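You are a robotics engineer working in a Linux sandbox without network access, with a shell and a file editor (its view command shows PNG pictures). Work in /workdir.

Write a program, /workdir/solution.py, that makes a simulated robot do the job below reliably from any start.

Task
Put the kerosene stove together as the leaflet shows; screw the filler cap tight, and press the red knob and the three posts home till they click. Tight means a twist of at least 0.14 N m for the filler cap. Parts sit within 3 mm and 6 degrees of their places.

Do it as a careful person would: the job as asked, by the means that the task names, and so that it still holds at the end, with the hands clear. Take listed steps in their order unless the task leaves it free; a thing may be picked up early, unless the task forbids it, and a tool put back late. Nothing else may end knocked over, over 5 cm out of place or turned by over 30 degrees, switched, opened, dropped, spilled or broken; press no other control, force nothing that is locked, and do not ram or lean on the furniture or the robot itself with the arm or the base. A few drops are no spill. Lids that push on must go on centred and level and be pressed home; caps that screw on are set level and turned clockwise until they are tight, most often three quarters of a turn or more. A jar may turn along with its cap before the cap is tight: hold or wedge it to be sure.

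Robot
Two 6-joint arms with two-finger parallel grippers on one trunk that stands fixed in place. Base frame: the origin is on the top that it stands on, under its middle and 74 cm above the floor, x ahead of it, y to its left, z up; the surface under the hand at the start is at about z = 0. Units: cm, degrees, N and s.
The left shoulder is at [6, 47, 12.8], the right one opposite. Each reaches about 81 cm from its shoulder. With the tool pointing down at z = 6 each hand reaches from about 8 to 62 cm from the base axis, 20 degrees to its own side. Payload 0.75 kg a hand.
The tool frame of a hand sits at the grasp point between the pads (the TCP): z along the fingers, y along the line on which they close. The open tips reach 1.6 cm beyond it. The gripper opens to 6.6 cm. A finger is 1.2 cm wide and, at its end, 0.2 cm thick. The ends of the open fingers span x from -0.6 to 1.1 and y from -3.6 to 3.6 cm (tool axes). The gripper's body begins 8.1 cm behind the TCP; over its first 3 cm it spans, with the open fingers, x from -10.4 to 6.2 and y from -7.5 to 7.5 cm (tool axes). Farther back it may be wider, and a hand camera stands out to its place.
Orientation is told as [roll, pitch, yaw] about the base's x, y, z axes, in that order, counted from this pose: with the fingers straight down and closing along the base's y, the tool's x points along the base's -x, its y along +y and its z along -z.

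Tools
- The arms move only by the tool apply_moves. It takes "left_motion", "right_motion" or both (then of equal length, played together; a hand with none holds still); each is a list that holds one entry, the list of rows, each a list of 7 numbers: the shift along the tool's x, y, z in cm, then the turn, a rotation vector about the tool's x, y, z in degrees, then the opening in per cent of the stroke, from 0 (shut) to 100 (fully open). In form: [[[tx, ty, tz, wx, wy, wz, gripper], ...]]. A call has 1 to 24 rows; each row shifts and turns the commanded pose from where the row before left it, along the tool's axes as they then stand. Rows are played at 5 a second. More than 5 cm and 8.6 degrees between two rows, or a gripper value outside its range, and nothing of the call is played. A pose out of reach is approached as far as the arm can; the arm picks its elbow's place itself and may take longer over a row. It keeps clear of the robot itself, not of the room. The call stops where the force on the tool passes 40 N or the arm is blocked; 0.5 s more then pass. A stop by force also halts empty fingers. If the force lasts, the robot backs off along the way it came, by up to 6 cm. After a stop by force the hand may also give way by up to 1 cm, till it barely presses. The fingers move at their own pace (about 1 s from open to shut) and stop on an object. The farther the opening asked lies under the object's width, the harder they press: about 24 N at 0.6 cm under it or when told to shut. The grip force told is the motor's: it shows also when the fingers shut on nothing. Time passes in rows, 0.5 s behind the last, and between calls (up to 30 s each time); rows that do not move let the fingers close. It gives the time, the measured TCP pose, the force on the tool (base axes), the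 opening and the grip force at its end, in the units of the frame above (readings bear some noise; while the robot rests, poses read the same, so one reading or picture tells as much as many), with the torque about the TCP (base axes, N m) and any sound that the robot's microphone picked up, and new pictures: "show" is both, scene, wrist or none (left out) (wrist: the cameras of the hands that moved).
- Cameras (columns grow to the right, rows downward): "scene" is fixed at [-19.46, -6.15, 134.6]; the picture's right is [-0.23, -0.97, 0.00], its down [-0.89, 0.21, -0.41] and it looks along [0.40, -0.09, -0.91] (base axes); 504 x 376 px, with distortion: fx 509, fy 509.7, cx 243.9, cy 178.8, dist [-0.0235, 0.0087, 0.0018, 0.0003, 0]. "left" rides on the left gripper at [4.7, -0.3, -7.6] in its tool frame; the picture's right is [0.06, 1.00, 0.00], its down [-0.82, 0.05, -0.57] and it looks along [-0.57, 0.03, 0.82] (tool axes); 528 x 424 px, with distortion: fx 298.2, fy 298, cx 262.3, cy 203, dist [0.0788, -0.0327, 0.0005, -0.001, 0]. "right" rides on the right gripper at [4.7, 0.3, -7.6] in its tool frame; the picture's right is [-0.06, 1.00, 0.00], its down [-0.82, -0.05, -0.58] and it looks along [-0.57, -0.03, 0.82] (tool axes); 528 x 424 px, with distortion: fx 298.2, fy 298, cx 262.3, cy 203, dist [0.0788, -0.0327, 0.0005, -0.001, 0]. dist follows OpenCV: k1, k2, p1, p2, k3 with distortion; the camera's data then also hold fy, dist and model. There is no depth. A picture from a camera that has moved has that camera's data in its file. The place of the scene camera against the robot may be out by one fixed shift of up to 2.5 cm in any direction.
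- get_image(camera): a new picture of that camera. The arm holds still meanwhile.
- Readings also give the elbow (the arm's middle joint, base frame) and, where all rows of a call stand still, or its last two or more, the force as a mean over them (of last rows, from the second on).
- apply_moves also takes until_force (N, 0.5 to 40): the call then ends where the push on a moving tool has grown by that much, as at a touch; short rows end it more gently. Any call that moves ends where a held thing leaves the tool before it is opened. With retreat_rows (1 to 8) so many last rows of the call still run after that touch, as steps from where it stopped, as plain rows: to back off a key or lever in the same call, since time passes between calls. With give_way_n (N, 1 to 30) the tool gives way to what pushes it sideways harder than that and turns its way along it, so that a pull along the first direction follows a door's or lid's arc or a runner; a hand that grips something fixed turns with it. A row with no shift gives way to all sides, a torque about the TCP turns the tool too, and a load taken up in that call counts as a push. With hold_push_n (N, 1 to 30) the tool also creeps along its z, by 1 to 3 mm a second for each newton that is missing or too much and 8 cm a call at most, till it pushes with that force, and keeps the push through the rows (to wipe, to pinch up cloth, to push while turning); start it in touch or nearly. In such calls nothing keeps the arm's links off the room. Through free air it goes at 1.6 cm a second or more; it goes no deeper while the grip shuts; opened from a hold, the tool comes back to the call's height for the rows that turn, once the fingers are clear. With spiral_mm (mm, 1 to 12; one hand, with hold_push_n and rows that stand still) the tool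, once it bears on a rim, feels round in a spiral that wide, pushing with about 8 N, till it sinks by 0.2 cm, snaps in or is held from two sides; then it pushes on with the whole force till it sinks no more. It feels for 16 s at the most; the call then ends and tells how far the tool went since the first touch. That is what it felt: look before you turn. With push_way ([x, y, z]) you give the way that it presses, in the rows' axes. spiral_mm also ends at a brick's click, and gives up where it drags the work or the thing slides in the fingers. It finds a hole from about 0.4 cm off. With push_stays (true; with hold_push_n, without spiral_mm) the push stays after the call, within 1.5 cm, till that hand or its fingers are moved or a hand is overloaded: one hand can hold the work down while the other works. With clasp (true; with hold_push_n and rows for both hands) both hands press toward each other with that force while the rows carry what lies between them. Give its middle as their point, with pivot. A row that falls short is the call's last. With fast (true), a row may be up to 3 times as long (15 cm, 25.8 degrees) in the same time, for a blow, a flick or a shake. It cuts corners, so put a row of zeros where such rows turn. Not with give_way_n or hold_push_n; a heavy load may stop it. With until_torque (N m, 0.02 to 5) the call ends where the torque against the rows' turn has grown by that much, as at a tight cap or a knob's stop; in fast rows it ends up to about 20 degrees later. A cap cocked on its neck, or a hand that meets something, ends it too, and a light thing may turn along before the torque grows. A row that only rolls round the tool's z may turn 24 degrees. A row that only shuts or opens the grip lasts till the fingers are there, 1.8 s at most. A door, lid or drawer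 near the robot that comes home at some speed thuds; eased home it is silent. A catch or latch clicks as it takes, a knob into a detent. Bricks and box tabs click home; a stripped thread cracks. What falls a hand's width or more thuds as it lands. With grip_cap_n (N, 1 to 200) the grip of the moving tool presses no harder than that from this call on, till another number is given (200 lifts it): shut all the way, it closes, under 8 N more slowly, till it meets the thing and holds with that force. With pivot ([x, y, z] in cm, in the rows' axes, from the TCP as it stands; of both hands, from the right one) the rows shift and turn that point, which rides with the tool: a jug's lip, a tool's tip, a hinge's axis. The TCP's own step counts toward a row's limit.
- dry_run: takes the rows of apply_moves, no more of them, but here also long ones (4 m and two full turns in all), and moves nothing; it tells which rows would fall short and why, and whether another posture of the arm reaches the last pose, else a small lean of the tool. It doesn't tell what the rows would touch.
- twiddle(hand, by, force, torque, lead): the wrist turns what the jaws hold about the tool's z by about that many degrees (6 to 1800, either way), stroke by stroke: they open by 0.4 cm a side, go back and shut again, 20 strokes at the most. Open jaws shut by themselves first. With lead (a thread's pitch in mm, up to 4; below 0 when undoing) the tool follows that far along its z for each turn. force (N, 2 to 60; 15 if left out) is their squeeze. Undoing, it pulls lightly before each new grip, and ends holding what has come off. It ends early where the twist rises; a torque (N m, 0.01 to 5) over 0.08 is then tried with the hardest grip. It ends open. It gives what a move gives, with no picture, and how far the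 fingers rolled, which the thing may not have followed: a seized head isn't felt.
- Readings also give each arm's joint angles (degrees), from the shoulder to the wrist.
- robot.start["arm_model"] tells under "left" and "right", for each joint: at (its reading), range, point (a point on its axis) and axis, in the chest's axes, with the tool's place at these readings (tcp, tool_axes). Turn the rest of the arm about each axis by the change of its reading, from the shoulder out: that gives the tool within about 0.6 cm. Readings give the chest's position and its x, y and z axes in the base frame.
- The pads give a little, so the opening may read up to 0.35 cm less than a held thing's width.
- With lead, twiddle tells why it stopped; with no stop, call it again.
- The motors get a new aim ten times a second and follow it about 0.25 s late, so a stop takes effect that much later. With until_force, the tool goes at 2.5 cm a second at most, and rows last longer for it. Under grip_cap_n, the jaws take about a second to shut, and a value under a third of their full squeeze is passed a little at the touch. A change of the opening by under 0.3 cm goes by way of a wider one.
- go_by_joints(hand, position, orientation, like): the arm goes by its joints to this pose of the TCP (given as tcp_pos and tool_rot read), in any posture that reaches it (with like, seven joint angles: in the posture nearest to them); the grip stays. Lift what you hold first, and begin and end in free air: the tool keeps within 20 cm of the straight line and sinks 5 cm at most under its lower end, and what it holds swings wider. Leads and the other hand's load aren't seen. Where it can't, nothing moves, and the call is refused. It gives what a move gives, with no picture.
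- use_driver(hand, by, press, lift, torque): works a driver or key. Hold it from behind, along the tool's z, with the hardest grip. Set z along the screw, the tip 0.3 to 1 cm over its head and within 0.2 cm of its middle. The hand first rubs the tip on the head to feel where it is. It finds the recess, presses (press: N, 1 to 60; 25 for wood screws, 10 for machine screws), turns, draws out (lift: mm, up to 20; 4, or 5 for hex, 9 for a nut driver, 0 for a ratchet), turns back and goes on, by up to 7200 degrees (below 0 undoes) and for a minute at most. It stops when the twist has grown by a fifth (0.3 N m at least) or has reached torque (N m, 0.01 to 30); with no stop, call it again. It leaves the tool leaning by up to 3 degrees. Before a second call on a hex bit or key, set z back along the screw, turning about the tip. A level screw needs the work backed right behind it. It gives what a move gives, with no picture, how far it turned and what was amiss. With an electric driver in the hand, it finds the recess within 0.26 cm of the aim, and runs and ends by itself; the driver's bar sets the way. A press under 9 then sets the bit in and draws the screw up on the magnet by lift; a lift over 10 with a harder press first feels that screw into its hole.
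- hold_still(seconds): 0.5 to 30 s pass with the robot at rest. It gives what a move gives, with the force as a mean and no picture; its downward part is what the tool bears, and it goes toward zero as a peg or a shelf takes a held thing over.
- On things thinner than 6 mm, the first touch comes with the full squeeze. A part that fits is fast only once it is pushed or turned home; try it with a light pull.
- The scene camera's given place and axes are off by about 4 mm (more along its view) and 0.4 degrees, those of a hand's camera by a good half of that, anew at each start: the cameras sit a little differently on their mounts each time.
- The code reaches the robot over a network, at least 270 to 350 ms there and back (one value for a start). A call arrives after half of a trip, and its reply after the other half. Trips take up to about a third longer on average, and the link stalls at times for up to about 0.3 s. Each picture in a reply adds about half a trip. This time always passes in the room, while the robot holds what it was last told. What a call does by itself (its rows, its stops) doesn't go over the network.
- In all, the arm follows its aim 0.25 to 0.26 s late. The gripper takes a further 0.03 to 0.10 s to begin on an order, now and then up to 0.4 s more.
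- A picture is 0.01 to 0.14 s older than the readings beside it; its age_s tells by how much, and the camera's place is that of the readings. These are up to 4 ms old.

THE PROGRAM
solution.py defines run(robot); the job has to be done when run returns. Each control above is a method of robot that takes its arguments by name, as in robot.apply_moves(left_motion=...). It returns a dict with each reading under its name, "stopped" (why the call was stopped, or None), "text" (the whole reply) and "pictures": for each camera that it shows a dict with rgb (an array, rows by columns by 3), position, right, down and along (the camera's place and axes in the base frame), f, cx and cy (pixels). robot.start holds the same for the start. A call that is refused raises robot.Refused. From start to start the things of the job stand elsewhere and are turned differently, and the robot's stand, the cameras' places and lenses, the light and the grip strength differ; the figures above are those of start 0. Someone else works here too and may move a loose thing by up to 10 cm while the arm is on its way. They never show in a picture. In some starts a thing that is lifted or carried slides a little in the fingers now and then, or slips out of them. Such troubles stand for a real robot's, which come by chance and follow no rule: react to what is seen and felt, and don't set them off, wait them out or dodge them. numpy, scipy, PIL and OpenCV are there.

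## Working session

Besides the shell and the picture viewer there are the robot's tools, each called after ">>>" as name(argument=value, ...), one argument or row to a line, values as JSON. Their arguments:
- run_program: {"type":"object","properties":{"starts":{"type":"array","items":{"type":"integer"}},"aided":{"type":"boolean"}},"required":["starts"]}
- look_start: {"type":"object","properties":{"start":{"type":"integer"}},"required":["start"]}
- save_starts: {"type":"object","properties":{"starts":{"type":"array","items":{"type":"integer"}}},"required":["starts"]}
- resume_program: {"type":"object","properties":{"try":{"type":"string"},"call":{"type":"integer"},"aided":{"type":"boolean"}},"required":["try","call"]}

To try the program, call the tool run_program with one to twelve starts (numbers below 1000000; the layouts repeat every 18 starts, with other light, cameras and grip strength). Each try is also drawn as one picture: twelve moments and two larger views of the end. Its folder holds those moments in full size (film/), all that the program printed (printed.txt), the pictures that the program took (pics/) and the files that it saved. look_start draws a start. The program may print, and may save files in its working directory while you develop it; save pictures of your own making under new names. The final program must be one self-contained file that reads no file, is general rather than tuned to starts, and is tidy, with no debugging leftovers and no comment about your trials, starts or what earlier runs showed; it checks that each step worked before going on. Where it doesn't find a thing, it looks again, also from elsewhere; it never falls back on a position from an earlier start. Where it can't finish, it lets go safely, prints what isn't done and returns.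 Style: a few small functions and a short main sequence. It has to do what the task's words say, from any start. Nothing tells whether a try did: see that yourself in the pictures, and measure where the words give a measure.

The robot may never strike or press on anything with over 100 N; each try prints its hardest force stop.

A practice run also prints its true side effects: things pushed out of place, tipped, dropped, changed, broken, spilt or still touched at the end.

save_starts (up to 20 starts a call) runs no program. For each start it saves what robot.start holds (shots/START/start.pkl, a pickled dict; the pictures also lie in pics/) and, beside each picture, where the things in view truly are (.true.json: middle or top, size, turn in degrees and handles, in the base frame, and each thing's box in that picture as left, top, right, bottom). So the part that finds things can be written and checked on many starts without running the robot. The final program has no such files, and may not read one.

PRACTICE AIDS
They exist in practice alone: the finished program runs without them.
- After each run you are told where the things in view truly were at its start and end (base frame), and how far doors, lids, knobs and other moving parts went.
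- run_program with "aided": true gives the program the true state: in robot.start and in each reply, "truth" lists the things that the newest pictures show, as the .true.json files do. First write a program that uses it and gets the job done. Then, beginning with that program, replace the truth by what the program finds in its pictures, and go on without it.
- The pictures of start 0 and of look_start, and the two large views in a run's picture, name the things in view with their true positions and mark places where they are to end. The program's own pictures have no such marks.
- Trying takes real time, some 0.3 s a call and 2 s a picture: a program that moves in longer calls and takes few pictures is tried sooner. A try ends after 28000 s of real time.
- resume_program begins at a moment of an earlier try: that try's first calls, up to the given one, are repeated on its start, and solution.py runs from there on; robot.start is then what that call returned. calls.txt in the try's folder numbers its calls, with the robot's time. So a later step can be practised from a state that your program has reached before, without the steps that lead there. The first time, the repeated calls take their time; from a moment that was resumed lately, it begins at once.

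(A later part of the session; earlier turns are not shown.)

```bash
cd /workdir && cat src/h_handle.py
```

```text
# ---------------------------------------------------------------- picking

def backed_off(tool, distance, frame=np.eye(4)):
    """A pose of the tool drawn back, halfway between along itself and up in a frame."""
    way = frame[:3, 2] - tool[:3, 2]
    return pose(*distance * way / norm(way)) @ tool


def sight_rack(job, view):
    """Measures the rack. Its pattern repeats, so places farther off are tried too."""
    near, far = (search([view], job.full_rack(), job.rack.pose, radius, (-4, 0, 4)) for radius in (2, 10))
    found = far if evidence(far) > 1.25 * evidence(near) and far.score > near.score else near
    note("rack", found.score, found.points, between(job.rack.pose, found.pose), "far", far.score)
    job.rack.lost = found.score < CLEAR
    if job.rack.lost:
        raise Trouble("the rack is not where it was")
    job.rack.pose = upright(found.pose, 0)
    return found.pose


def sight_in_rack(job, view, part):
    """Measures a tube or a post in its hole. It may lean there."""
    rack = sight_rack(job, view)
    guess = rack @ part.hole @ pose(rz=heading(part.pose) - heading(rack))
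    spread, others = (0.05, 0.05, 0.03, 1.5, 1.5, 0.1), [(job.full_rack(part), rack)]
    found = fit([view], part.shape, guess, spread, others)
    if found.score < CLEAR:
        leaning = [guess @ pose(0, 0, 0, *angles) for angles in grid(10, 2)]
        starts = likeliest([view], part.shape, leaning, np.zeros((1, 3)), others, 0.5)[:6]
        found = max([found, *(fit([view], part.shape, start, spread, others) for start in starts)], key=score_of)
    return found


def sight_loose(job, view, part):
    """Measures a part that stands or lies by itself. On the stove, it may also sit high or askew."""
    aloft = stands(part.pose) and part.pose[2, 3] > 1
    radius, spread = (0.7, (0.5, 0.5, 0.3, 2, 2, 3)) if aloft else (2.5, AT_REST)
    angles = (-8, -4, 0, 4, 8) if part.symmetry or lies(part.pose) else (0,)
    guess = search([view], part.shape, part.pose, radius, angles, job.things(part), spread).pose
    return refit([view], part.shape, guess, spread, job.things(part), pivot=part.shape.footing(guess))


def sight(job, arm, part):
    """Measures a part from close by."""
    view = arm.look()
    found = sight_loose(job, view, part) if part.hole is None else sight_in_rack(job, view, part)
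    note("found", found.score, found.points, between(part.pose, found.pose))
    note_view(f"pre {part.name} {found.score:.2f}", view, (part.shape, found.pose), *job.things(part)[:2])
    moved, part.lost = norm((found.pose - part.pose)[:3, 3]), found.score < CLEAR
    part.pose, part.hole = (part.pose, None) if part.lost else (found.pose, part.hole)
    if part.lost or moved > 2:
        raise Trouble(f"the {part.name} is not where it was")


def approach(job, arm, part, options):
    """Goes near a part for the first grip that leaves the robot room, passing over some after failures. Returns that grip, if any."""
    first = 2 * max(part.failures - 1, 0)
    for _, grip, start in options[first:] + options[:first]:
        with suppress(OutOfReach):
            goal = arm.solve(backed_off(start @ grip, 6, np.eye(4) if part.toppled() else start))
            inward = arm.points[0, :2] - start[:2, 3]
            note("grasp", part.name, "cost", _, "lean", 180 - tilt(grip), "heading", heading(start), start[:3, 3])
            if travel(job, arm, goal, beyond=arm.straight(pose(*inward / norm(inward), -0.3) @ start @ grip, 3, goal)):
                part.pose = start
                return grip
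    return None


def grasp(job, arm, part, options):
    """Takes a part and lifts it. Returns whether it was in reach."""
    grip = approach(job, arm, part, options)
    if grip is None:
        return False
    sight(job, arm, part)
    tool = part.pose @ grip
    near = backed_off(tool, 3, np.eye(4) if part.toppled() else part.pose)
    arm.line(near, opening=gape(part), until_force=14)
    arm.learn_sag(arm.solve(near, arm.q))
    arm.line(tool, pace=1, until_force=14)
    note("at grip", between(tool, arm.tool()))
    arm.grip(0)
    note("closed", arm.width, arm.reply[arm.side + "_grip_force"], "off", between(tool, arm.tool()))
    if not arm.holds(part):
        part.hole = part.hole if tilt(part.pose) < 5 else None
        arm.grip(gape(part))
        raise Trouble(f"the fingers missed the {part.name}")
    held = inv(arm.tool()) @ part.pose
    arm.load, arm.held = part, pose(y=-(held @ grip @ PAD)[1, 3]) @ held
    arm.line(raised(arm.tool(), 4), pace=1)
    return True


def measure_load(arm, view, others=()):
    """Finds from a picture how the part sits in the fingers, also after it has slid down or swung."""
    part, guess, pad = arm.load, arm.load_pose(), upright(arm.tool() @ PAD)
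    view = view.unmasked() if part.slim() else view
    shape, slide = (HELD_POST, 3) if part.name == "post" else (part.shape, 1.3)
    axis, loose = ((0, 0, 0.25), (0.1, 0.05, 1, 1, 2, 3)) if part.offset else ((0, 1, 0), (0.3, 0.05, 1, 1, 15, 1.5))
    swung = [pad @ pose(0, 0, 0, *np.multiply(axis, angle)) @ inv(pad) @ guess for angle in range(-16, 17, 2)]
    starts = likeliest([view], shape, swung, np.outer(np.arange(-1, slide, 0.1), (0, 0, -1)), others, 0.25)
    kept = fit([view], shape, guess, (0.15, 0.05, 0.2, 1, 3, 2), others, guess, inv(guess) @ pad, (6, 4, 3, 2, 1.5, 1, 1))
    slid = max((fit([view], shape, guess, loose, others, start, inv(guess) @ pad) for start in starts[:8]),
               key=lambda found: found.score - norm(between(pad, found.pose @ inv(guess) @ pad) / (15, 50, 30, 450, 400, 450)))
    found = slid if slid.score > kept.score + 0.06 else kept
    note("load", found.score, found.points, between(pad, found.pose @ inv(guess) @ pad), "kept", kept.score, "slid", slid.score)
    arm.held = inv(arm.tool()) @ found.pose


def release(arm):
    """Opens the fingers, and draws them up and back to where the camera sees the part."""
    part, tool = arm.load, arm.tool()
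    part.pose, arm.load = arm.load_pose(), None
    arm.grip(part.width + 0.7)
    arm.line(raised(arm.tool(), 3.2))
    arm.line(backed_off(tool, 7), opening=STROKE)


def set_down(job, arm, place):
    """Lowers the held part till something bears it, and lets go."""
    place = turns(job, arm, arm.load, place, inv(arm.held), gape(arm.load))[0][1]
    go(job, arm, arm.solve(raised(place, 4) @ inv(arm.held)))
    arm.load.hole = None
    measure_load(arm, arm.look())
    arm.line(raised(place, 0.8) @ inv(arm.held))
    for height in np.arange(0.3, -1.3, -0.3):
        arm.line(raised(place, height) @ inv(arm.held))
        note("set down", height, arm.load_pose()[2, 3], arm.reply[arm.side + "_force"])
        if arm.reply[arm.side + "_force"][2] > 5:
            break
    part = arm.load
    release(arm)
    part.pose = pose(*(part.pose - place)[:2, 3]) @ place


def free_spots(job, part, arm):
    """Places on the table with room for a part, those first that this arm and the right arm reach best."""
    spots, obstacles = TABLE[::4, ::4].reshape(-1, 3), job.obstacles(part)
    room = np.array([norm(obstacles[:, :2] - spot[:2], axis=1).min() for spot in spots]) - part.shape.size()[0]
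    reach = [norm(spots[:, :2] - hand.points[0, :2], axis=1) for hand in (job.right, arm)]
    cost = np.maximum(reach[0] - 45, 0) ** 2 + np.maximum(reach[1] - 50, 0) ** 2 + 15 * np.maximum(9 - room, 0) ** 2
    return [pose(*spots[i]) for i in np.argsort(cost) if room[i] > 3 and 15 < spots[i, 0] < 52 and -60 < spots[i, 1] < 20]


def put_down(job, arm):
    """Puts what the hand holds, if anything, on a free spot, the way up that it is."""
    for spot in free_spots(job, arm.load, arm)[:40:4] if arm.load else ():
        with suppress(Trouble):
            if arm.load:
                up = arm.load.shape.footing(arm.load_pose())
                set_down(job, arm, spot @ pose(rz=heading(arm.load_pose() @ up)) @ inv(up))


def park(job, arm):
    put_down(job, arm)
    go(job, arm, PARKED)


def move(job, arm, part, places, limit=np.inf):
    """Puts a part on that of some places to which an arm can best bring it, under a cost. Returns whether there was one."""
    plans = [([option for option in grip_options(job, arm, part, place) if option[0] < limit], place) for place in places]
    for options, place in sorted((plan for plan in plans if plan[0]), key=lambda plan: plan[0][0][0]):
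        note("place", place[:3, 3], options[0][0])
        if grasp(job, arm, part, options):
            set_down(job, arm, place)
            return True
    return False


def pass_over(job, part):
    """The left arm puts a part, the way up that it is, where the right arm can take it."""
    go(job, job.right, PARKED)
    if not job.left.calibrated:
        calibrate(job, job.left, job.rack)
    rests = [pose(rz=angle) @ inv(part.shape.footing(part.pose)) for angle in (range(0, 360, 60) if lies(part.pose) else [0])]
    move(job, job.left, part, [spot @ rest for spot in free_spots(job, part, job.left)[:12:3] for rest in rests])
    go(job, job.left, PARKED)


def stand_up(job, part):
    """Stands up a part that has fallen over, by quarter turns. A short one goes on the tank, which leaves the gripper room."""
    arm, spots = job.right, free_spots(job, part, job.right)[:24:3]
    on_tank = [job.tank.pose @ place for place in around(8.1, (270, 210, 0, 90), 5)]
    places = on_tank if part.shape.size()[1] < 6 else spots
    if not lies(part.pose):
        move(job, arm, part, [place @ part.shape.on_side(angle) for place in on_tank for angle in range(0, 360, 45)], 20)
    if lies(part.pose) and not move(job, arm, part, places, 12):
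        grip, _ = next(righting_grips(part))
        beds = [spot @ part.shape.on_side(angle) for spot in spots for angle in range(0, 360, 45)]
        move(job, arm, part, sorted(beds, key=lambda bed: turns(job, arm, part, bed, grip, gape(part))[0][0])[:6])
        move(job, arm, part, places)
    if not stands(part.pose):
        raise Trouble(f"the {part.name} lies where the fingers cannot take it")


def fetch(job, part):
    """Gets a part into the right hand."""
    seat = job.tank.pose @ part.seat
    if part.hole is not None:
        part.pose = job.rack.pose @ part.hole
    elif norm(part.pose[:2, 3] - job.right.points[0, :2]) > 58:
        if not any(cost < 7 for cost, _, _ in grip_options(job, job.right, part, seat)):
            pass_over(job, part)
    if part.toppled():
        stand_up(job, part)
    if not grasp(job, job.right, part, grip_options(job, job.right, part, seat)):
        raise Trouble(f"the {part.name} is out of reach")
```

```bash
cd /workdir && cat src/i_fit.py src/z_notes.py
```

```text
# ---------------------------------------------------------------- fitting

TIGHT = 0.14    # N m
PITCH = 0.18    # of the cap's thread
ATTEMPTS = 14   # for each part
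AIMS = [(-0.04, 0), (-0.09, -0.04), (-0.04, 0.05), (0.03, -0.04), (-0.16, -0.08), (0.05, 0.08)]    # one for each attempt


def find_stove(job, view, part, at):
    """The pose of the stove as a picture shows it beside a part that stands or hangs at a pose."""
    stove, others, spread = job.stove(part), [(part.shape, at)], (0.2, 0.2, 0.08, 0.15, 0.15, 0.7)
    found = fit([view], stove, job.tank.pose, spread, others)
    if found.points < 80:
        return job.tank.pose
    for angles in ((0,), (-6, -3, 3, 6)):
        moved = search([view], stove, job.tank.pose, 2, angles, others, spread)
        found = moved if evidence(moved) > 1.25 * evidence(found) and moved.score > found.score else found
        if found.score > 0.4:
            break
    note("stove", found.score, found.points, between(job.tank.pose, found.pose))
    note_view(f"{part.name} {found.score:.2f} {found.points}", view, (part.shape, at), (stove, found.pose))
    job.tank.lost = found.score < CLEAR
    if job.tank.lost:
        raise Trouble("the stove is not where it was")
    job.tank.pose = upright(found.pose, 0)
    return found.pose


def trim(arm, seat):
    """Brings the held part over its seat by the wrist alone, whose joints have the least friction."""
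    def miss(q):
        now = arm.tool(q) @ arm.held
        return np.r_[(seat - now)[:2, 3], 0.05 * between(now, seat)[5]]
    for _ in range(6):
        note("trim", miss(arm.q), "tilt", between(seat, arm.load_pose())[3:5], "z", (arm.load_pose() - seat)[2, 3])
        if norm(miss(arm.q)) < 0.06:
            break
        slopes = np.transpose([miss(arm.q) - miss(arm.q + step) for step in np.eye(6)[3:]])
        step = np.linalg.solve(slopes.T @ slopes + 1e-4 * np.eye(3), slopes.T @ miss(arm.q))
        arm.play([arm.q + np.r_[0, 0, 0, np.clip(0.8 * step, -2, 2)]])


def bring_over(job, arm):
    """Carries the held part over the stove, and turns its seat to suit. The plate would hide the tubes, so it stops short first."""
    part = arm.load
    for cost, seat in turns(job, arm, part, job.tank.pose @ part.seat, inv(arm.held), part.width + 0.7)[:6]:
        part.seat, above = inv(job.tank.pose) @ seat, pose(z=headroom(job, part))
        with suppress(OutOfReach):
            if part.name == "plate" and travel(job, arm, arm.solve(raised(above @ seat, 4) @ inv(arm.held) @ pose(9))):
                find_stove(job, arm.look(), part, arm.load_pose())
            if cost < np.inf and travel(job, arm, arm.solve(above @ job.tank.pose @ part.seat @ inv(arm.held))):
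                return
    raise Trouble(f"the {part.name} cannot be brought to its seat")


def hover(job, arm):
    """Brings the held part, level, to just above its seat. Returns the seat."""
    part = arm.load
    bring_over(job, arm)
    part.shift, part.hole = (part.bearer or part).shift, None
    for gap in (2.0, 0.45, 0.45, 0.45):
        view = arm.look()
        measure_load(arm, view, [(job.stove(), job.tank.pose)])
        seat = upright(find_stove(job, view, part, arm.load_pose()) @ part.rest())
        miss = between(raised(seat, part.depth + 0.45), arm.load_pose())
        if (abs(miss) < (0.35, 0.35, 0.35, 1.2, 1.2, 2)).all():
            break
        goal = raised(seat, part.depth + gap) @ inv(arm.held)
        arm.line(goal)
        arm.learn_sag(arm.solve(goal, arm.q))
    return seat


def lower(arm, seat, height, push=0.0):
    """Takes the held part straight down to a height over its seat. Returns the height at which it is held up, if it is."""
    arm.line(pose(*(raised(seat, height) - arm.load_pose())[:3, 3]) @ arm.tool(), pace=0.4, push=push)
    note("lower", height, push, "rel", between(seat, arm.load_pose()), "F", arm.reply["right_force"], "w", arm.width)
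    reached = (arm.load_pose() - seat)[2, 3]
    return reached if arm.reply[arm.side + "_force"][2] > 4.5 or reached > height + 0.35 else -np.inf


def press_home(arm, seat):
    lower(arm, seat, 0, push=4)
    for force in range(8, 21, 3):
        if "snap" not in arm.heard:
            arm.press(force)
    if "snap" not in arm.heard:
        raise Trouble(f"the {arm.load.name} has not clicked")


def lay_loosely(arm, aim, axis):
    """Centres a part on the tank's axis without bearing down on it, which would shift those below."""
    trim(arm, aim)
    if lower(arm, aim, 0.15) > 0.33:
        raise Trouble(f"the {arm.load.name} has not gone home")
    trim(arm, axis)


def put_on(job, arm):
    """Seats the held part and lets go of it. Each new attempt aims a little differently."""
    part = arm.load
    seat = hover(job, arm)
    aim, arm.heard = seat @ pose(*AIMS[part.failures % len(AIMS)]), ""
    trim(arm, aim)
    if part.depth > 0.8 and lower(arm, aim, part.depth - 0.55) > part.depth - 0.35:
        raise Trouble(f"the {part.name} has caught on a rim")
    if part.clicks:
        press_home(arm, seat)
    elif part.bearer:
        lay_loosely(arm, aim, seat @ inv(part.rest()) @ part.seat)
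    else:
        if part.depth > 0.8:
            lower(arm, seat, 0.3)
            trim(arm, seat)
        if lower(arm, seat, -0.1, push=1) > 0.33:
            raise Trouble(f"the {part.name} has not gone home")
    part.placed = True
    release(arm)


def measure_shift(job, view, part, stove):
    """Measures how far a loose part lies from the tank's axis. Returns the pose of the tank itself."""
    loose = [other for other in job.parts if other.placed and other.bearer]
    covers = [(other.shape, stove @ other.rest()) for other in loose]
    tank = fit([view], job.stove(*loose), stove, (0.3, 0.3, 0.2, 0.5, 0.5, 2), covers).pose
    found = fit([view], part.shape, stove @ part.rest(), (0.15, 0.15, 0.05, 0.2, 0.2, 0.5), [(job.stove(part), tank)])
    note("   burner", part.name, found.score, found.points, between(tank @ pose(z=part.seat[2, 3]), found.pose)[:5])
    job.tank.pose, part.shift = upright(tank, 0), (inv(tank) @ found.pose)[:2, 3]
    note("   tank", tank[:3, 3], heading(tank), tilt(tank))
    return tank


def is_seated(job, view, part):
    """Measures a part that should stand in its seat."""
    stove = find_stove(job, view, part, job.tank.pose @ part.seat)
    if part.bearer:
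        stove = measure_shift(job, view, part, stove)
    seat = stove @ part.seat
    found = fit([view], part.shape, seat, (0.15, 0.15, 0.3, 2, 2, 2), [(job.stove(part), stove)], reaches=(8, 6, 4, 3, 2, 1, 1))
    miss = between(seat, found.pose)
    note("check", found.score, found.points, miss)
    note_view(f"check {found.score:.2f}", view, (part.shape, found.pose), (job.stove(part), stove))
    part.pose, part.lost = found.pose, found.score < CLEAR
    return not part.lost and norm(miss[:2]) < 0.25 and miss[2] < 0.35 and norm(miss[3:5]) < 3


def check(job, arm, part):
    """Looks whether a part stands in its seat, from other sides too if it doesn't seem to."""
    point, distance = (pose(z=9), 26) if part.bearer else (raised(part.seat, part.level), 18)
    for azimuth in (0, -45, 45):
        if azimuth or part.bearer:
            with suppress(Trouble):
                go(job, arm, arm.solve(camera_at(arm, (job.tank.pose @ point)[:3, 3], distance, azimuth, 10)))
        if is_seated(job, arm.look(), part):
            note_truth(arm, part)
            return
    note_truth(arm, part)
    part.placed = False
    raise Trouble(f"the {part.name} does not sit in its place")


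def cap_grip(arm, cap, wrist, height=0.0):
    """The joint angles at which the fingers are round the cap, with the wrist turned about so far."""
    middle = apply(cap.pose, (0, 0, cap.level + height))
    x, y = middle[:2] - arm.points[0, :2]
    return arm.solve(pose(*middle, rz=np.degrees(np.arctan2(y, x)) - wrist) @ DOWN @ inv(PAD))


def sweep(arm, cap, start, end, height=0.0, push=0.0):
    """Turns the fingers about the cap's axis. Returns the torque against a clockwise turn at the end."""
    wrists = np.linspace(start, end, abs(end - start) // 8 + 2)[1:]
    arm.play([cap_grip(arm, cap, wrist, height) for wrist in wrists], rest=2, push=push)
    note("twist", end, arm.reply["right_moment"][2], arm.reply["right_force"], arm.width, (arm.tool() - arm.tool(cap_grip(arm, cap, end, height)))[:3, 3])
    return arm.reply[arm.side + "_moment"][2]


def centre_on(arm, cap):
    """Measures the cap between the open fingers, and brings them to its middle."""
    found = search([arm.look()], cap.shape, cap.pose, 0.6, spread=(0.3, 0.3, 0.15, 0.3, 0.3, 1))
    note("centre", found.score, found.points, (found.pose - cap.pose)[:3, 3], found.pose[2, 3])
    if found.score < CLEAR:
        raise Trouble("the cap is not between the fingers")
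    cap.pose, cap.seat[2, 3] = upright(found.pose), found.pose[2, 3]
    for _ in range(3):
        miss = between(arm.tool(cap_grip(arm, cap, -140)), arm.tool())
        note("miss", miss)
        if norm(miss[:2]) > 0.12:
            arm.play([cap_grip(arm, cap, -140)])


def stroke(arm, cap, friction):
    """Grips the cap and turns it, step by step. Returns whether the twist has risen, and stayed high as the fingers went on."""
    centre_on(arm, cap)
    arm.grip(0)
    high = [False] * 3
    for wrist in range(-125, 165, 15):
        high.append(sweep(arm, cap, wrist - 15, wrist, push=3) > friction + TIGHT)
        fast = high[-4] and any(high[-3:])
        if fast:
            break
        if not any(high):
            cap.turned, cap.pose = cap.turned + 15, raised(cap.pose, -PITCH * 15 / 360)
    if fast and cap.turned < 200:
        sweep(arm, cap, wrist, -165)
        arm.grip(cap.width + 1.4)
        cap.turned, cap.placed = 0, False
        raise Trouble("the cap has jammed")
    arm.grip(cap.width + 1.4)
    if not fast:
        sweep(arm, cap, wrist, -140, 0.1)
    return fast


def screw_tight(job, arm, cap):
    go(job, arm, cap_grip(arm, cap, -165, 3))
    friction = np.mean([sweep(arm, cap, wrist, wrist + 8, 3) for wrist in (-164, -156, -148)])
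    arm.line(arm.tool(cap_grip(arm, cap, -140)), pace=0.8, opening=cap.width + 1.4)
    tight = any(stroke(arm, cap, friction) for _ in range(8))
    arm.line(raised(arm.tool(), 6), opening=STROKE)
    if not tight:
        raise Trouble("the cap has not come tight")
    cap.seat[2, 3] = 5.3
    check(job, arm, cap)


# ---------------------------------------------------------------- the job

def draw_back(arm):
    """Lifts a hand out of whatever it was doing. It keeps its load, and lets go of anything else."""
    with suppress(Trouble):
        if not arm.load:
            arm.grip(arm.width + 0.7)
    with suppress(Trouble):
        if arm.tool()[2, 3] < 22:
            arm.line(raised(arm.tool(), 4), pace=1)
        if not arm.load:
            arm.grip(STROKE)


def locate(job, part):
    """Looks over the table if the stove or the part has to be looked for."""
    needed = [thing for thing in job.shapes() if thing in (job.tank, part if part.hole is None else job.rack)]
    if part in needed and part.lost and part.pose is not None:
        seek(job, part)
    elif any(thing.lost for thing in needed):
        survey(job)
    for thing in needed:
        if thing.pose is None:
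            raise Trouble(f"the {thing.name} was not found")


def recover(job, part):
    """Gets the hands clear after a step has not worked. Now and then it puts the part down, for a new grip."""
    draw_back(job.right)
    if job.left.load or abs(job.left.q - PARKED).max() > 5:
        draw_back(job.left)
        park(job, job.left)
    if job.right.load and (part.failures in (7, 11) or not stands(job.right.load_pose())):
        put_down(job, job.right)


def assemble(job, part):
    """Fits one part and checks it. It tries again where a step has not worked."""
    arm = job.right
    while True:
        try:
            locate(job, part)
            if not part.placed:
                if not arm.load:
                    fetch(job, part)
                put_on(job, arm)
            check(job, arm, part)
            if part.name == "cap":
                screw_tight(job, arm, part)
            return
        except Trouble as trouble:
            note("TROUBLE", trouble)
            part.failures += 1
            if part.failures == ATTEMPTS:
                raise
            recover(job, part)


def run(robot):
    job = Job(robot)
    to_do = list(job.parts)
    try:
        park(job, job.left)
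        while to_do:
            note_checkpoint(job, to_do[0].name)
            assemble(job, to_do[0])
            to_do.pop(0)
    except (Trouble, robot.Refused) as trouble:
        print(f"Stopped: {trouble}. Not fitted: {', '.join(part.name for part in to_do)}.")
    for arm in (job.left, job.right):
        with suppress(Trouble, robot.Refused):
            draw_back(arm)
            park(job, arm)
# ---- development only
import os, pickle, time, traceback
np.set_printoptions(precision=2, suppress=True, linewidth=220)
_LOG = []; _STATE = dict(n=0, clock=0.0, file=None, calls=0)
def note(*words):
    if _STATE['file'] is None: _STATE['file'] = open('log.txt', 'w')
    print(f"[{_STATE['calls']} {_STATE['clock']:.0f}]", *[round(float(w), 2) if isinstance(w, (float, np.floating)) else w for w in words], file=_STATE['file'], flush=True)
def overlay(view, items, scale=2, others=()):
    im = (255 * (view.rgb[..., ::-1] / 255.) ** .7)
    im = cv2.resize((im * np.where(view.free, 1, .75)[..., None]).astype(np.uint8), None, fx=scale, fy=scale, interpolation=cv2.INTER_CUBIC)
    for k, (shape, T) in enumerate(items):
        uv = view.pixels(view.outline(shape, T, [*others, *[i for j, i in enumerate(items) if j != k]])[0]); uv = uv[view.lookup(uv)[2]]
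        for u, v in uv: cv2.circle(im, (int(((u + .5) * scale - .5) * 16), int(((v + .5) * scale - .5) * 16)), 13, [(0, 0, 255), (255, 0, 255), (255, 255, 0), (0, 255, 255)][k % 4], -1, cv2.LINE_AA, 4)
    return np.ascontiguousarray(im[::-1, ::-1]) if view.rgb.shape[1] == 528 else im
def note_view(name, view, *items, others=()):
    os.makedirs('ov', exist_ok=True); _STATE['n'] += 1
    im = overlay(view, items, others=others); cv2.putText(im, f"{_STATE['n']} {name}", (5, 25), 0, .9, (0, 255, 255), 2)
    cv2.imwrite(f"ov/{_STATE['n']:03d}.jpg", im, [cv2.IMWRITE_JPEG_QUALITY, 88]); note('view', _STATE['n'], name)
    _LOG.append(dict(view=name, n=_STATE['n'], call=_STATE['calls'], pose=view.pose, free=np.packbits(view.free), items=[T for _, T in items]))
def note_data(name, **data): _LOG.append(dict(data=name, call=_STATE['calls'], **data))
class Spy:
    def __init__(s, robot): s.robot, s.start, s.Refused = robot, robot.start, robot.Refused; _LOG.append(dict(start=robot.start))
    def __getattr__(s, name):
        def call(**kw):
            r = getattr(s.robot, name)(**kw); _STATE['calls'] += 1; _STATE['clock'] = r.get('clock', _STATE['clock'])
            _LOG.append(dict(call=_STATE['calls'], name=name, kw=kw, r={k: ({c: {a: b for a, b in p.items() if a != 'rgb'} for c, p in v.items()} if k == 'pictures' else v) for k, v in r.items()}))
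            extra = [l for l in r['text'].split('\n') if l and not l.startswith(('clock', 'left_', 'right_', 'chest', 'right joints', 'left joints'))]
            if extra and name != 'get_image' and r['text'] != 'every row is in reach': note('  >>', name, ' | '.join(extra)[:600])
            return r
        return call
def note_run(main, robot):
    t, c = time.time(), time.process_time()
    try: main(Spy(robot))
    except Exception: note(traceback.format_exc()); print(traceback.format_exc()[-600:])
    finally:
        note('real', time.time() - t, 'cpu', time.process_time() - c); pickle.dump(_LOG, open('log.pkl', 'wb'))
def note_play(arm, rows, path):
    if len(path): note("   play", len(rows), "miss", arm.q - path[-1], "cm", (arm.forward(arm.q) - arm.forward(path[-1]))[:3, 3], "w", arm.width, "F", arm.reply[arm.side + "_force"])
def note_views(views, *items):
    for v in views: note_view('survey', v, *items)
def note_checkpoint(job, name):
    os.makedirs('cp', exist_ok=True)
    def arm(a): return dict(vars(a), robot=None, reply={k: v for k, v in a.reply.items() if k != 'pictures'}, load=None if a.load is None else job.parts.index(a.load))
    state = {k: ([dict(vars(p), shape=None, bearer=None) for p in v] if k == 'parts' else dict(vars(v), shape=None) if isinstance(v, Part) else arm(v) if isinstance(v, Arm) else v) for k, v in vars(job).items()}
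    pickle.dump(state, open(f"cp/{_STATE['calls']}.pkl", 'wb')); note('CHECKPOINT', _STATE['calls'], name)
def restore(robot, path):
    state = pickle.load(open(path, 'rb')); job = Job.__new__(Job); vars(job).update(state)
    job.tank, job.rack = Part('tank', TANK, symmetry=360), Part('rack', RACK); job.parts = all_parts(job.tank)
    for side in ('right', 'left'):
        a = Arm.__new__(Arm); vars(a).update(state[side]); a.robot = robot; a.base = getattr(a, 'base', np.eye(4)); setattr(job, side, a)
        if a.load is not None: a.load = job.parts[a.load]
    for p, d in zip([job.tank, job.rack, *job.parts], [state['tank'], state['rack'], *state['parts']]):
        p.pose, p.hole, p.placed, p.seat, p.lost, p.turned = d['pose'], d['hole'], d.get('placed', d.get('fitted')), d['seat'], d.get('lost', d['pose'] is None), d.get('turned', 0); p.shift = d.get('shift', (0, 0))
    if 'area' not in state:
        job.area = None; job.far, job.side = state.get('far', 0), state.get('side', 0)
        if job.tank.pose is not None: job.fence_in(); job.area = job.area[0], np.maximum(job.area[1], (0, 24, 0))
    return job
def note_truth(arm, part, look=False):
    if 'truth' not in arm.robot.start: return
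    if look: arm.look()
    T = arm.reply.get('truth') or []
    note('truth', [(t['name'], *t['centre'][:2], t['foot_top_z'][0], t['tilt'], t['yaw']) for t in T if 'tank' in t['name'] or (part.name in t['name'] and (part.pose is None or norm(np.subtract(t['centre'][:2], part.pose[:2, 3])) < 3))])
```

```bash
cd /workdir && cat dev/x13.py dev/drops.sh dev/t41.py dev/replay.py; ls runs | tail -40
```

```text
# deliberate drops on the move: the fingers open part of the way through the first carry of chosen parts
_bring_over, _send = bring_over, Arm.send; _DROPS = {}; _ARMED = []
def bring_over(job, arm):
    part = arm.load; k = job.parts.index(part)
    if k in _DROPS:
        share = _DROPS.pop(k)
        seat = turns(job, arm, part, job.tank.pose @ part.seat, inv(arm.held), part.width + 0.7)[0][1]
        path = routes(job, arm, arm.solve(raised(seat, headroom(job, part)) @ inv(arm.held)))[0]
        path = path[:max(int(share * len(path)), 1) + 1]
        _ARMED.append(share); arm.play(path, rest=0)
    _bring_over(job, arm)
def send(self, rows, **options):
    if not _ARMED: return _send(self, rows, **options)
    share = _ARMED.pop(); part = self.load; cut = max(len(rows) - 20, 0)
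    if cut: _send(self, rows[:cut])
    batch = np.round(rows[cut:], 5).tolist(); wide = min(100, 100 * (part.width + 2) / STROKE)
    self.read(self.robot.apply_moves(**{self.side + "_motion": [[[*row, wide if i >= len(batch) - 2 else 0] for i, row in enumerate(batch)]]}))
    self.command, self.adrift, self.load, self.opening = self.reading, True, None, wide * STROKE / 100
    part.fall_from(self.load_pose()); note('DROP', part.name, share, part.pose[:3, 3], tilt(part.pose))
    raise Trouble('dropped on purpose')
Arm.send = send

def note_truth(arm, part, look=False):
    T = [t for t in arm.reply.get('truth') or [] if part.name.strip() in t['name']]
    note('truth', [(t['name'], *t['centre'], t['tilt'], t['yaw']) for t in T])

def run(robot):
    job = Job(robot); park(job, job.left); survey(job)
    rng = np.random.default_rng(int(abs(robot.start['right_force'][1]) * 100 + abs(robot.start['right_tcp_pos'][0]) * 1000))
    for k in PLAN:
        part = job.parts[k]
        if k in DROPPED: _DROPS[k] = float(rng.uniform(0.6, 1.0))
        note_checkpoint(job, part.name)
        try:
            if k == 1: part.name = 'cap '
            assemble(job, part); note('DONE', part.name, part.failures)
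        except Trouble as trouble:
            note('GAVE UP', part.name, trouble); draw_back(job.right); put_down(job, job.right)
            return
PLAN, DROPPED = (8, 9, 10, 11, 12), (9, 10, 11, 12)
ATTEMPTS = 4
for d in runs/$1; do echo == $d; grep -E "DROP|examined|TROUBLE|DONE|GAVE|Error" -A1 $d/log.txt | grep -E "DROP|examined|TROUBLE|DONE|GAVE|truth|Error" | grep -v "on purpose" | sed -E 's/np.float64\(([0-9.]{4})[0-9]*\)/\1/; s/array//' | cut -c1-${2:-150}; done
from replay import *
import time
r=Run('038_start8'); job=r.job(190); arm=job.right
rng=np.random.default_rng(0)
def G(leans):
    def grips(part):
        for lean, flip in product(leans, (0, 180)):
            at = pose(rz=part.phase) @ pose(0, part.offset, part.level, rz=flip)
            yield at @ pose(ry=-lean) @ DOWN @ inv(PAD), ((lean - 8) / (20 if lean > 0 else 12)) ** 2
    return grips
for k in (9,10):
    part=job.parts[k]; part.lost=False; seat=job.tank.pose@part.seat
    obs=job.obstacles(part); obs=obs[obs[:,2]>0.5]
    poses=[pose(44.63,-30.55)@part.shape.on_side(a) for a in (41-90,41)][:2 if k==9 else 0]
    while len(poses)<10:
        T=pose(rng.uniform(15,52),rng.uniform(-58,-25))@part.shape.on_side(rng.uniform(0,180))
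        P=apply(T,part.shape.surface())
        if norm(P[:,None]-obs[None],axis=2).min()>1 and norm((T-job.tank.pose)[:2,3])>13: poses.append(T)
    for T in poses:
        part.pose=T; out=[]
        for leans in (range(-32,41,12),(-56,-44,52,64)):
            lib.grips=G(leans); t=time.time(); o=grip_options(job,arm,part,seat)
            out.append((len(o),round(o[0][0],1) if o else None))
        print(part.name,apply(T,(0,0,3))[:2],round(np.degrees(np.arctan2(T[1,2],T[0,2])))%180,out,flush=True)
# replay.Run(name).view(n) -> View of overlay n (with .items); .job(call) -> Job at last checkpoint before call
import sys,pickle,glob,os; sys.path.insert(0,'/workdir/dev')
import lib
from lib import *
lib.note=lambda *a:None; lib.note_view=lambda *a,**k:None; lib.note_views=lambda *a:None
class Run:
    def __init__(s,name):
        s.dir=f'/workdir/runs/{name}'; s.log=pickle.load(open(s.dir+'/log.pkl','rb'))
        files=[f for f in sorted(glob.glob(s.dir+'/pics/*.png'),key=lambda f:int(os.path.basename(f).split('_')[0])) if not os.path.basename(f).startswith('000')]
        calls=[e for e in s.log if 'r' in e and e['r'].get('pictures')]
        files=files[len(files)-len(calls):]
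        s.pics={e['call']:(f,e) for f,e in zip(files,calls)}; s.views={e['n']:e for e in s.log if 'view' in e}
    def view(s,n):
        e=s.views[n]; call=e['call']
        if e['view'] in ('survey','about'):
            call=min(s.pics,key=lambda c:norm(np.subtract(list(s.pics[c][1]['r']['pictures'].values())[0]['position'],e['pose'][:3,3]))+(1e3 if c>call else (call-c)*.002))
        f,c=s.pics[call]
        v=View(dict(list(c['r']['pictures'].values())[0],rgb=cv2.imread(f)[...,::-1].copy())); v.pose=e['pose']; v.free=np.unpackbits(e['free']).reshape(v.free.shape).astype(bool)
        v.items=e['items']; v.name=e['view']; v.call=call; v.reply=c['r']; return v
    def job(s,call):
        k=max(c for c in (int(os.path.basename(f)[:-4]) for f in glob.glob(s.dir+'/cp/*.pkl')) if c<call)
        return restore(None,f'{s.dir}/cp/{k}.pkl')
def show(ims,n=3,scale=.5):
    ims=[cv2.resize(i,None,fx=scale,fy=scale,interpolation=cv2.INTER_AREA) for i in ims]
    while len(ims)%n: ims.append(ims[0]*0)
    cv2.imwrite('/workdir/v/a.png',np.vstack([np.hstack(ims[i:i+n]) for i in range(0,len(ims),n)]))
030_start109
030_start110
030_start111
030_start112
030_start113
030_start114
030_start115
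031_start104
032_start104
033_start104
034_start115
035_start115
036_start116
036_start117
036_start118
036_start119
036_start120
036_start121
036_start122
036_start123
036_start124
036_start125
036_start126
036_start127
037_start0
037_start1
037_start2
037_start3
037_start4
037_start5
037_start6
037_start7
038_start10
038_start3
038_start4
038_start5
038_start6
038_start7
038_start8
038_start9
```

```bash
cd /workdir && cat dev/ins.py; python3 dev/ins.py '036*' post x | tail -70
```

```text
import re,sys,glob
# ins.py runglob partname: one line for each insertion attempt
for f in sorted(glob.glob(f'/workdir/runs/{sys.argv[1]}/log.txt')):
    name=None; loads=[]; trim=None; out=[]
    for l in open(f):
        l=l.rstrip()
        m=re.search(r'\] grasp (.*) cost (\S+) lean (\S+)',l)
        if m: name,lean=m[1],m[3]; loads=[]
        if name!=sys.argv[2]: continue
        m=re.search(r'\] load (\S+) \d+ \[(.*?)\]',l)
        if m: v=[float(x) for x in m[2].split()]; loads.append(f'{v[0]:.2f},{v[2]:.2f},{v[4]:.1f}')
        m=re.search(r'\] trim \[(.*?)\]',l)
        if m: trim=[float(x) for x in m[1].split()][:2]
        m=re.search(r'\[(\d+) .*\] lower (\S+) (\S+) rel \[(.*?)\] F \[(.*?)\]',l)
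        if m:
            v=[float(x) for x in m[4].split()]
            if loads: print(f'\n{f.split("/")[-2][4:]} c{m[1]} L{lean} {"loads "+" ".join(loads) if len(sys.argv)<4 else ""} trim {trim}',end=''); loads=[]
            print(f' | {v[0]:.2f} {v[1]:.2f} {v[2]:.2f} F{m[5].split(",")[2].strip()}',end='')
        m=re.search(r'\] check (\S+) \d+ \[(.*?)\]',l)
        if m: print(' CHK',m[1],' '.join(m[2].split()[:3]),end='')
        if 'TROUBLE' in l: print(' XX',l.split('TROUBLE')[1][-14:],end='')
print()

start117 c579 L8.0  trim [-0.04, 0.01] | 0.19 0.07 0.94 F2.6 | 0.06 0.04 0.30 F1.3 CHK 0.5 -0.02 -0.03 0.03
start117 c607 L16.0  trim [-0.05, 0.1] | 0.11 -0.29 1.06 F10.0 XX aught on a rim
start117 c618 L16.0  trim [-0.01, 0.03] | 0.12 -0.11 0.90 F6.1 XX aught on a rim
start117 c630 L16.0  trim [-0.01, 0.0] | 0.06 -0.05 0.52 F0.7 | 0.06 0.00 -0.06 F7.5 CHK 0.75 -0.01 -0.03 0.04
start117 c652 L24.0  trim [0.03, 0.03] | -0.01 0.02 0.80 F0.8 | 0.00 0.05 0.02 F7.0 CHK 0.64 -0.01 -0.01 0.07
start118 c594 L8.0  trim [0.04, -0.12] | 0.02 -0.11 0.44 F0.4 | -0.12 -0.11 -0.07 F3.7 CHK 0.63 -0.01 -0.09 0.
start118 c620 L16.0  trim [-0.04, -0.01] | -0.01 -0.15 0.75 F0.8 | 0.38 -0.39 0.59 F14.9 XX as not clicked
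start118 c641 L16.0  trim [-0.01, -0.12] | 0.18 -0.02 0.60 F1.2 | 0.09 0.05 -0.19 F3.5 CHK 0.66 -0.02 0.09 0.08
start118 c665 L24.0  trim [0.03, -0.02] | 0.05 0.11 0.82 F3.8 | 0.33 0.17 0.66 F13.7 CHK 0.58 -0.01 -0.01 -0.09
start119 c514 L8.0  trim [0.04, -0.03] | -0.00 0.03 0.70 F1.1 | 0.00 0.10 0.08 F7.7 CHK 0.61 -0.01 -0.01 0.06
start119 c537 L16.0  trim [-0.01, 0.05] | 0.05 -0.04 0.86 F3.6 | -0.01 -0.02 -0.06 F3.4 CHK 0.75 -0.04 -0.03 0.05
start119 c558 L24.0  trim [-0.02, 0.02] | 0.05 0.03 0.74 F1.5 | 0.10 0.01 -0.01 F6.3 CHK 0.67 0. 0. 0.
start120 c522 L8.0  trim [0.04, 0.03] | -0.02 -0.00 0.68 F1.2 | -0.08 -0.11 0.05 F5.2 CHK 0.74 -0.03 -0.02 0.02
start120 c544 L8.0  trim [0.03, 0.01] | -0.04 -0.01 0.72 F1.4 | -0.08 -0.01 -0.00 F8.7 CHK 0.53 0. 0.05 -0.01
start120 c569 L8.0  trim [0.05, 0.01] | -0.02 -0.05 0.69 F1.0 | -0.16 -0.02 0.04 F10.6 CHK 0.68 -0.02 0. 0.05
start121 c553 L8.0  trim [0.04, 0.04] | 0.05 0.01 0.62 F1.1 | -0.02 0.02 -0.08 F7.6 CHK 0.5 -0.02 -0.18 0.1
start121 c580 L8.0  trim [0.1, 0.0] | -0.01 -0.15 1.16 F9.8 XX aught on a rim
start121 c591 L8.0  trim [-0.01, 0.05] | 0.08 -0.07 0.99 F4.0 | -0.01 -0.12 -0.04 F8.4 CHK 0.63 -0.01 0.02 0.07
start121 c612 L24.0  trim [0.04, -0.02] | -0.02 -0.02 0.67 F1.4 | 0.02 0.00 0.16 F11.6 CHK 0.6 -0. -0.01 -0.07
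start123 c606 L8.0  trim [0.07, -0.02] | 0.11 0.15 0.90 F3.6 | -0.14 0.04 -0.02 F4.2 CHK 0.68 -0.04 -0.01 0.02
start123 c628 L16.0  trim [0.02, -0.05] | 0.09 -0.11 0.90 F4.8 XX aught on a rim
start123 c639 L16.0  trim [0.01, -0.05] | 0.07 -0.10 0.94 F6.8 XX aught on a rim
start123 c652 L16.0  trim [0.06, 0.01] | -0.04 -0.16 0.94 F5.3 XX aught on a rim
start123 c667 L16.0  trim [0.06, -0.02] | -0.02 -0.05 0.89 F7.1 XX aught on a rim
start123 c678 L16.0  trim [0.02, 0.04] | 0.15 -0.06 0.88 F7.6 XX aught on a rim
start123 c688 L16.0  trim [-0.04, -0.03] | -0.03 -0.16 0.95 F7.5 XX aught on a rim
start123 c703 L16.0  trim [-0.04, 0.05] | 0.13 -0.17 0.93 F7.2 XX aught on a rim
start123 c738 L24.0  trim [0.14, -0.08] | 0.20 -0.08 0.83 F0.4 | 0.27 -0.01 -0.16 F1.0 CHK 0.63 -0.01 0.05 0.02
start123 c765 L24.0  trim [0.04, -0.01] | 0.11 0.12 1.07 F7.4 XX aught on a rim
start123 c780 L24.0  trim [-0.01, 0.09] | 0.09 0.12 0.97 F5.4 XX aught on a rim
start123 c790 L24.0  trim [-0.01, 0.05] | 0.13 0.09 0.98 F7.3 XX aught on a rim
start123 c802 L24.0  trim [-0.0, 0.04] | 0.28 0.10 1.07 F9.4 XX aught on a rim
start123 c817 L24.0  trim [-0.12, -0.01] | 0.15 0.10 0.79 F2.8 | 0.09 0.02 -0.00 F7.0 CHK 0.63 0.02 0.01 -0.07
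start124 c693 L8.0  trim [-0.03, -0.01] | 0.06 0.04 0.82 F1.3 | -0.14 -0.02 0.07 F5.8 CHK 0.62 -0.04 -0.03 0.08
start124 c714 L8.0  trim [-0.02, -0.04] | 0.01 -0.06 0.90 F4.7 XX aught on a rim
start124 c727 L8.0  trim [0.04, 0.02] | 0.07 0.03 0.73 F0.7 | -0.04 -0.00 -0.13 F4.6 CHK 0.69 0.02 -0.02 -0.02
start124 c751 L16.0  trim [-0.03, -0.01] | 0.05 0.05 0.65 F0.9 | -0.02 0.06 -0.05 F7.9 CHK 0.72 0.01 -0.02 0.04
start125 c568 L8.0  trim [0.12, 0.07] | -0.03 0.12 1.00 F2.1 | -0.09 0.05 -0.04 F6.2 CHK 0.58 -0.03 -0.02 0.06
start125 c591 L16.0  trim [-0.05, 0.02] | 0.07 -0.06 0.71 F1.1 | 0.03 -0.05 -0.12 F5.0 CHK 0.68 -0. 0.06 0.
start125 c612 L24.0  trim [0.0, 0.04] | 0.10 0.12 0.97 F5.6 XX aught on a rim
start125 c626 L24.0  trim [0.05, 0.02] | 0.09 0.08 0.72 F1.3 | 0.07 0.10 0.02 F6.4 CHK 0.62 0. 0.01 -0.02
start127 c499 L8.0  trim [-0.04, 0.03] | 0.11 0.04 0.71 F1.8 | -0.03 0.18 0.10 F10.2 CHK 0.74 -0.04 -0.03 0.13
start127 c520 L8.0  trim [0.03, 0.01] | 0.06 0.00 0.87 F2.8 | 0.05 0.02 -0.11 F4.5 CHK 0.71 -0.02 0.02 0.03
start127 c542 L8.0  trim [0.05, 0.02] | 0.03 -0.01 0.66 F1.8 | 0.06 0.06 -0.02 F7.2 CHK 0.73 -0. 0. 0.02
```

```bash
cd /workdir && python3 dev/ins.py '036*' tube x | grep XX | cut -c1-120 | head -30; echo; python3 dev/ins.py '030*' post x | grep XX | cut -c1-120 | head -40; python3 dev/ins.py '036*' knob x | grep XX | cut -c1-120
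```

```text
start117 c274 L8.0  trim [-0.02, 0.12] | 0.17 -0.08 1.51 F8.5 XX aught on a rim
start117 c342 L24.0  trim [-0.01, -0.04] | 0.12 -0.10 1.51 F5.4 XX aught on a rim
start117 c354 L24.0  trim [-0.0, 0.02] | 0.10 -0.10 1.61 F7.2 XX aught on a rim
start118 c265 L24.0  trim [0.01, 0.07] | 0.08 0.11 1.58 F6.5 XX aught on a rim
start120 c334 L8.0  trim [-0.06, 0.0] | 0.26 -0.09 1.68 F12.6 XX aught on a rim
start120 c348 L8.0  trim [-0.04, -0.04] | 0.15 -0.00 1.67 F11.5 XX aught on a rim
start121 c295 L24.0  trim [-0.01, -0.0] | 0.04 -0.08 1.50 F4.6 XX aught on a rim
start121 c330 L24.0  trim [0.05, -0.02] | 0.01 -0.18 1.60 F4.7 XX aught on a rim
start125 c208 L8.0  trim [0.03, -0.04] | -0.05 0.04 1.53 F6.0 XX aught on a rim
start125 c241 L24.0  trim [0.03, 0.05] | 0.12 0.10 1.53 F7.7 XX aught on a rim
start125 c310 L24.0  trim [-0.1, 0.05] | 0.07 -0.12 1.51 F5.8 XX aught on a rim

start104 c581 L16.0  trim [0.14, 0.13] | 0.21 0.12 1.02 F7.0 XX aught on a rim
start104 c596 L16.0  trim [-0.06, 0.18] | 0.19 0.09 0.96 F5.5 XX aught on a rim
start104 c605 L16.0  trim [-0.02, -0.04] | 0.31 0.08 0.98 F7.8 XX aught on a rim
start104 c620 L16.0  trim [-0.05, -0.05] | 0.13 0.05 0.95 F4.5 | 0.44 0.14 0.93 F10.6 XX as not clicked
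start104 c641 L16.0  trim [-0.1, 0.07] | 0.35 0.05 0.97 F5.3 XX aught on a rim
start104 c652 L16.0  trim [0.03, -0.02] | 0.20 0.06 0.95 F6.0 XX aught on a rim
start104 c662 L16.0  trim [0.06, -0.0] | 0.27 0.12 0.95 F7.6 XX aught on a rim XX t where it was XX t where it was
start104 c834 L8.0  trim [0.01, 0.01] | 0.22 0.11 0.88 F5.4 XX aught on a rim
start104 c849 L8.0  trim [0.08, 0.07] | 0.10 0.16 0.96 F5.6 XX aught on a rim
start104 c882 L32.0  trim [-0.01, 0.03] | -0.20 0.17 1.03 F7.1 XX aught on a rim
start104 c892 L32.0  trim [0.02, 0.04] | -0.26 0.09 1.02 F5.6 XX aught on a rim
start104 c904 L32.0  trim [-0.04, -0.04] | -0.34 0.09 1.10 F5.3 XX aught on a rim
start106 c644 L8.0  trim [0.04, -0.02] | 0.25 -0.13 1.09 F10.2 XX aught on a rim
start106 c653 L8.0  trim [-0.0, -0.03] | 0.31 -0.05 1.03 F8.5 XX aught on a rim
start106 c666 L8.0  trim [0.04, 0.0] | 0.20 -0.03 0.99 F8.1 XX aught on a rim
start106 c681 L8.0  trim [-0.07, 0.03] | 0.23 -0.14 0.93 F7.6 XX aught on a rim
start107 c570 L24.0  trim [-0.0, -0.03] | 0.13 0.14 0.91 F5.5 XX aught on a rim
start108 c590 L16.0  trim [0.07, -0.03] | 0.04 0.15 1.04 F3.2 XX aught on a rim
start110 c612 L8.0  trim [0.06, -0.02] | -0.01 -0.03 0.87 F5.0 XX aught on a rim
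start110 c623 L8.0  trim [0.05, -0.02] | 0.01 0.00 0.89 F4.9 XX aught on a rim
start111 c594 L24.0  trim [0.04, 0.07] | 0.11 0.12 0.94 F5.6 XX aught on a rim
start112 c537 L8.0  trim [-0.03, 0.1] | 0.11 -0.35 1.13 F9.3 XX aught on a rim
start112 c546 L8.0  trim [-0.01, -0.04] | 0.52 0.08 1.08 F10.1 XX aught on a rim
start112 c555 L8.0  trim [0.05, 0.0] | 0.46 0.04 1.04 F10.2 XX aught on a rim
start120 c83 L32.0  trim [0.01, 0.02] | 0.13 -0.11 0.80 F11.9 XX aught on a rim
```

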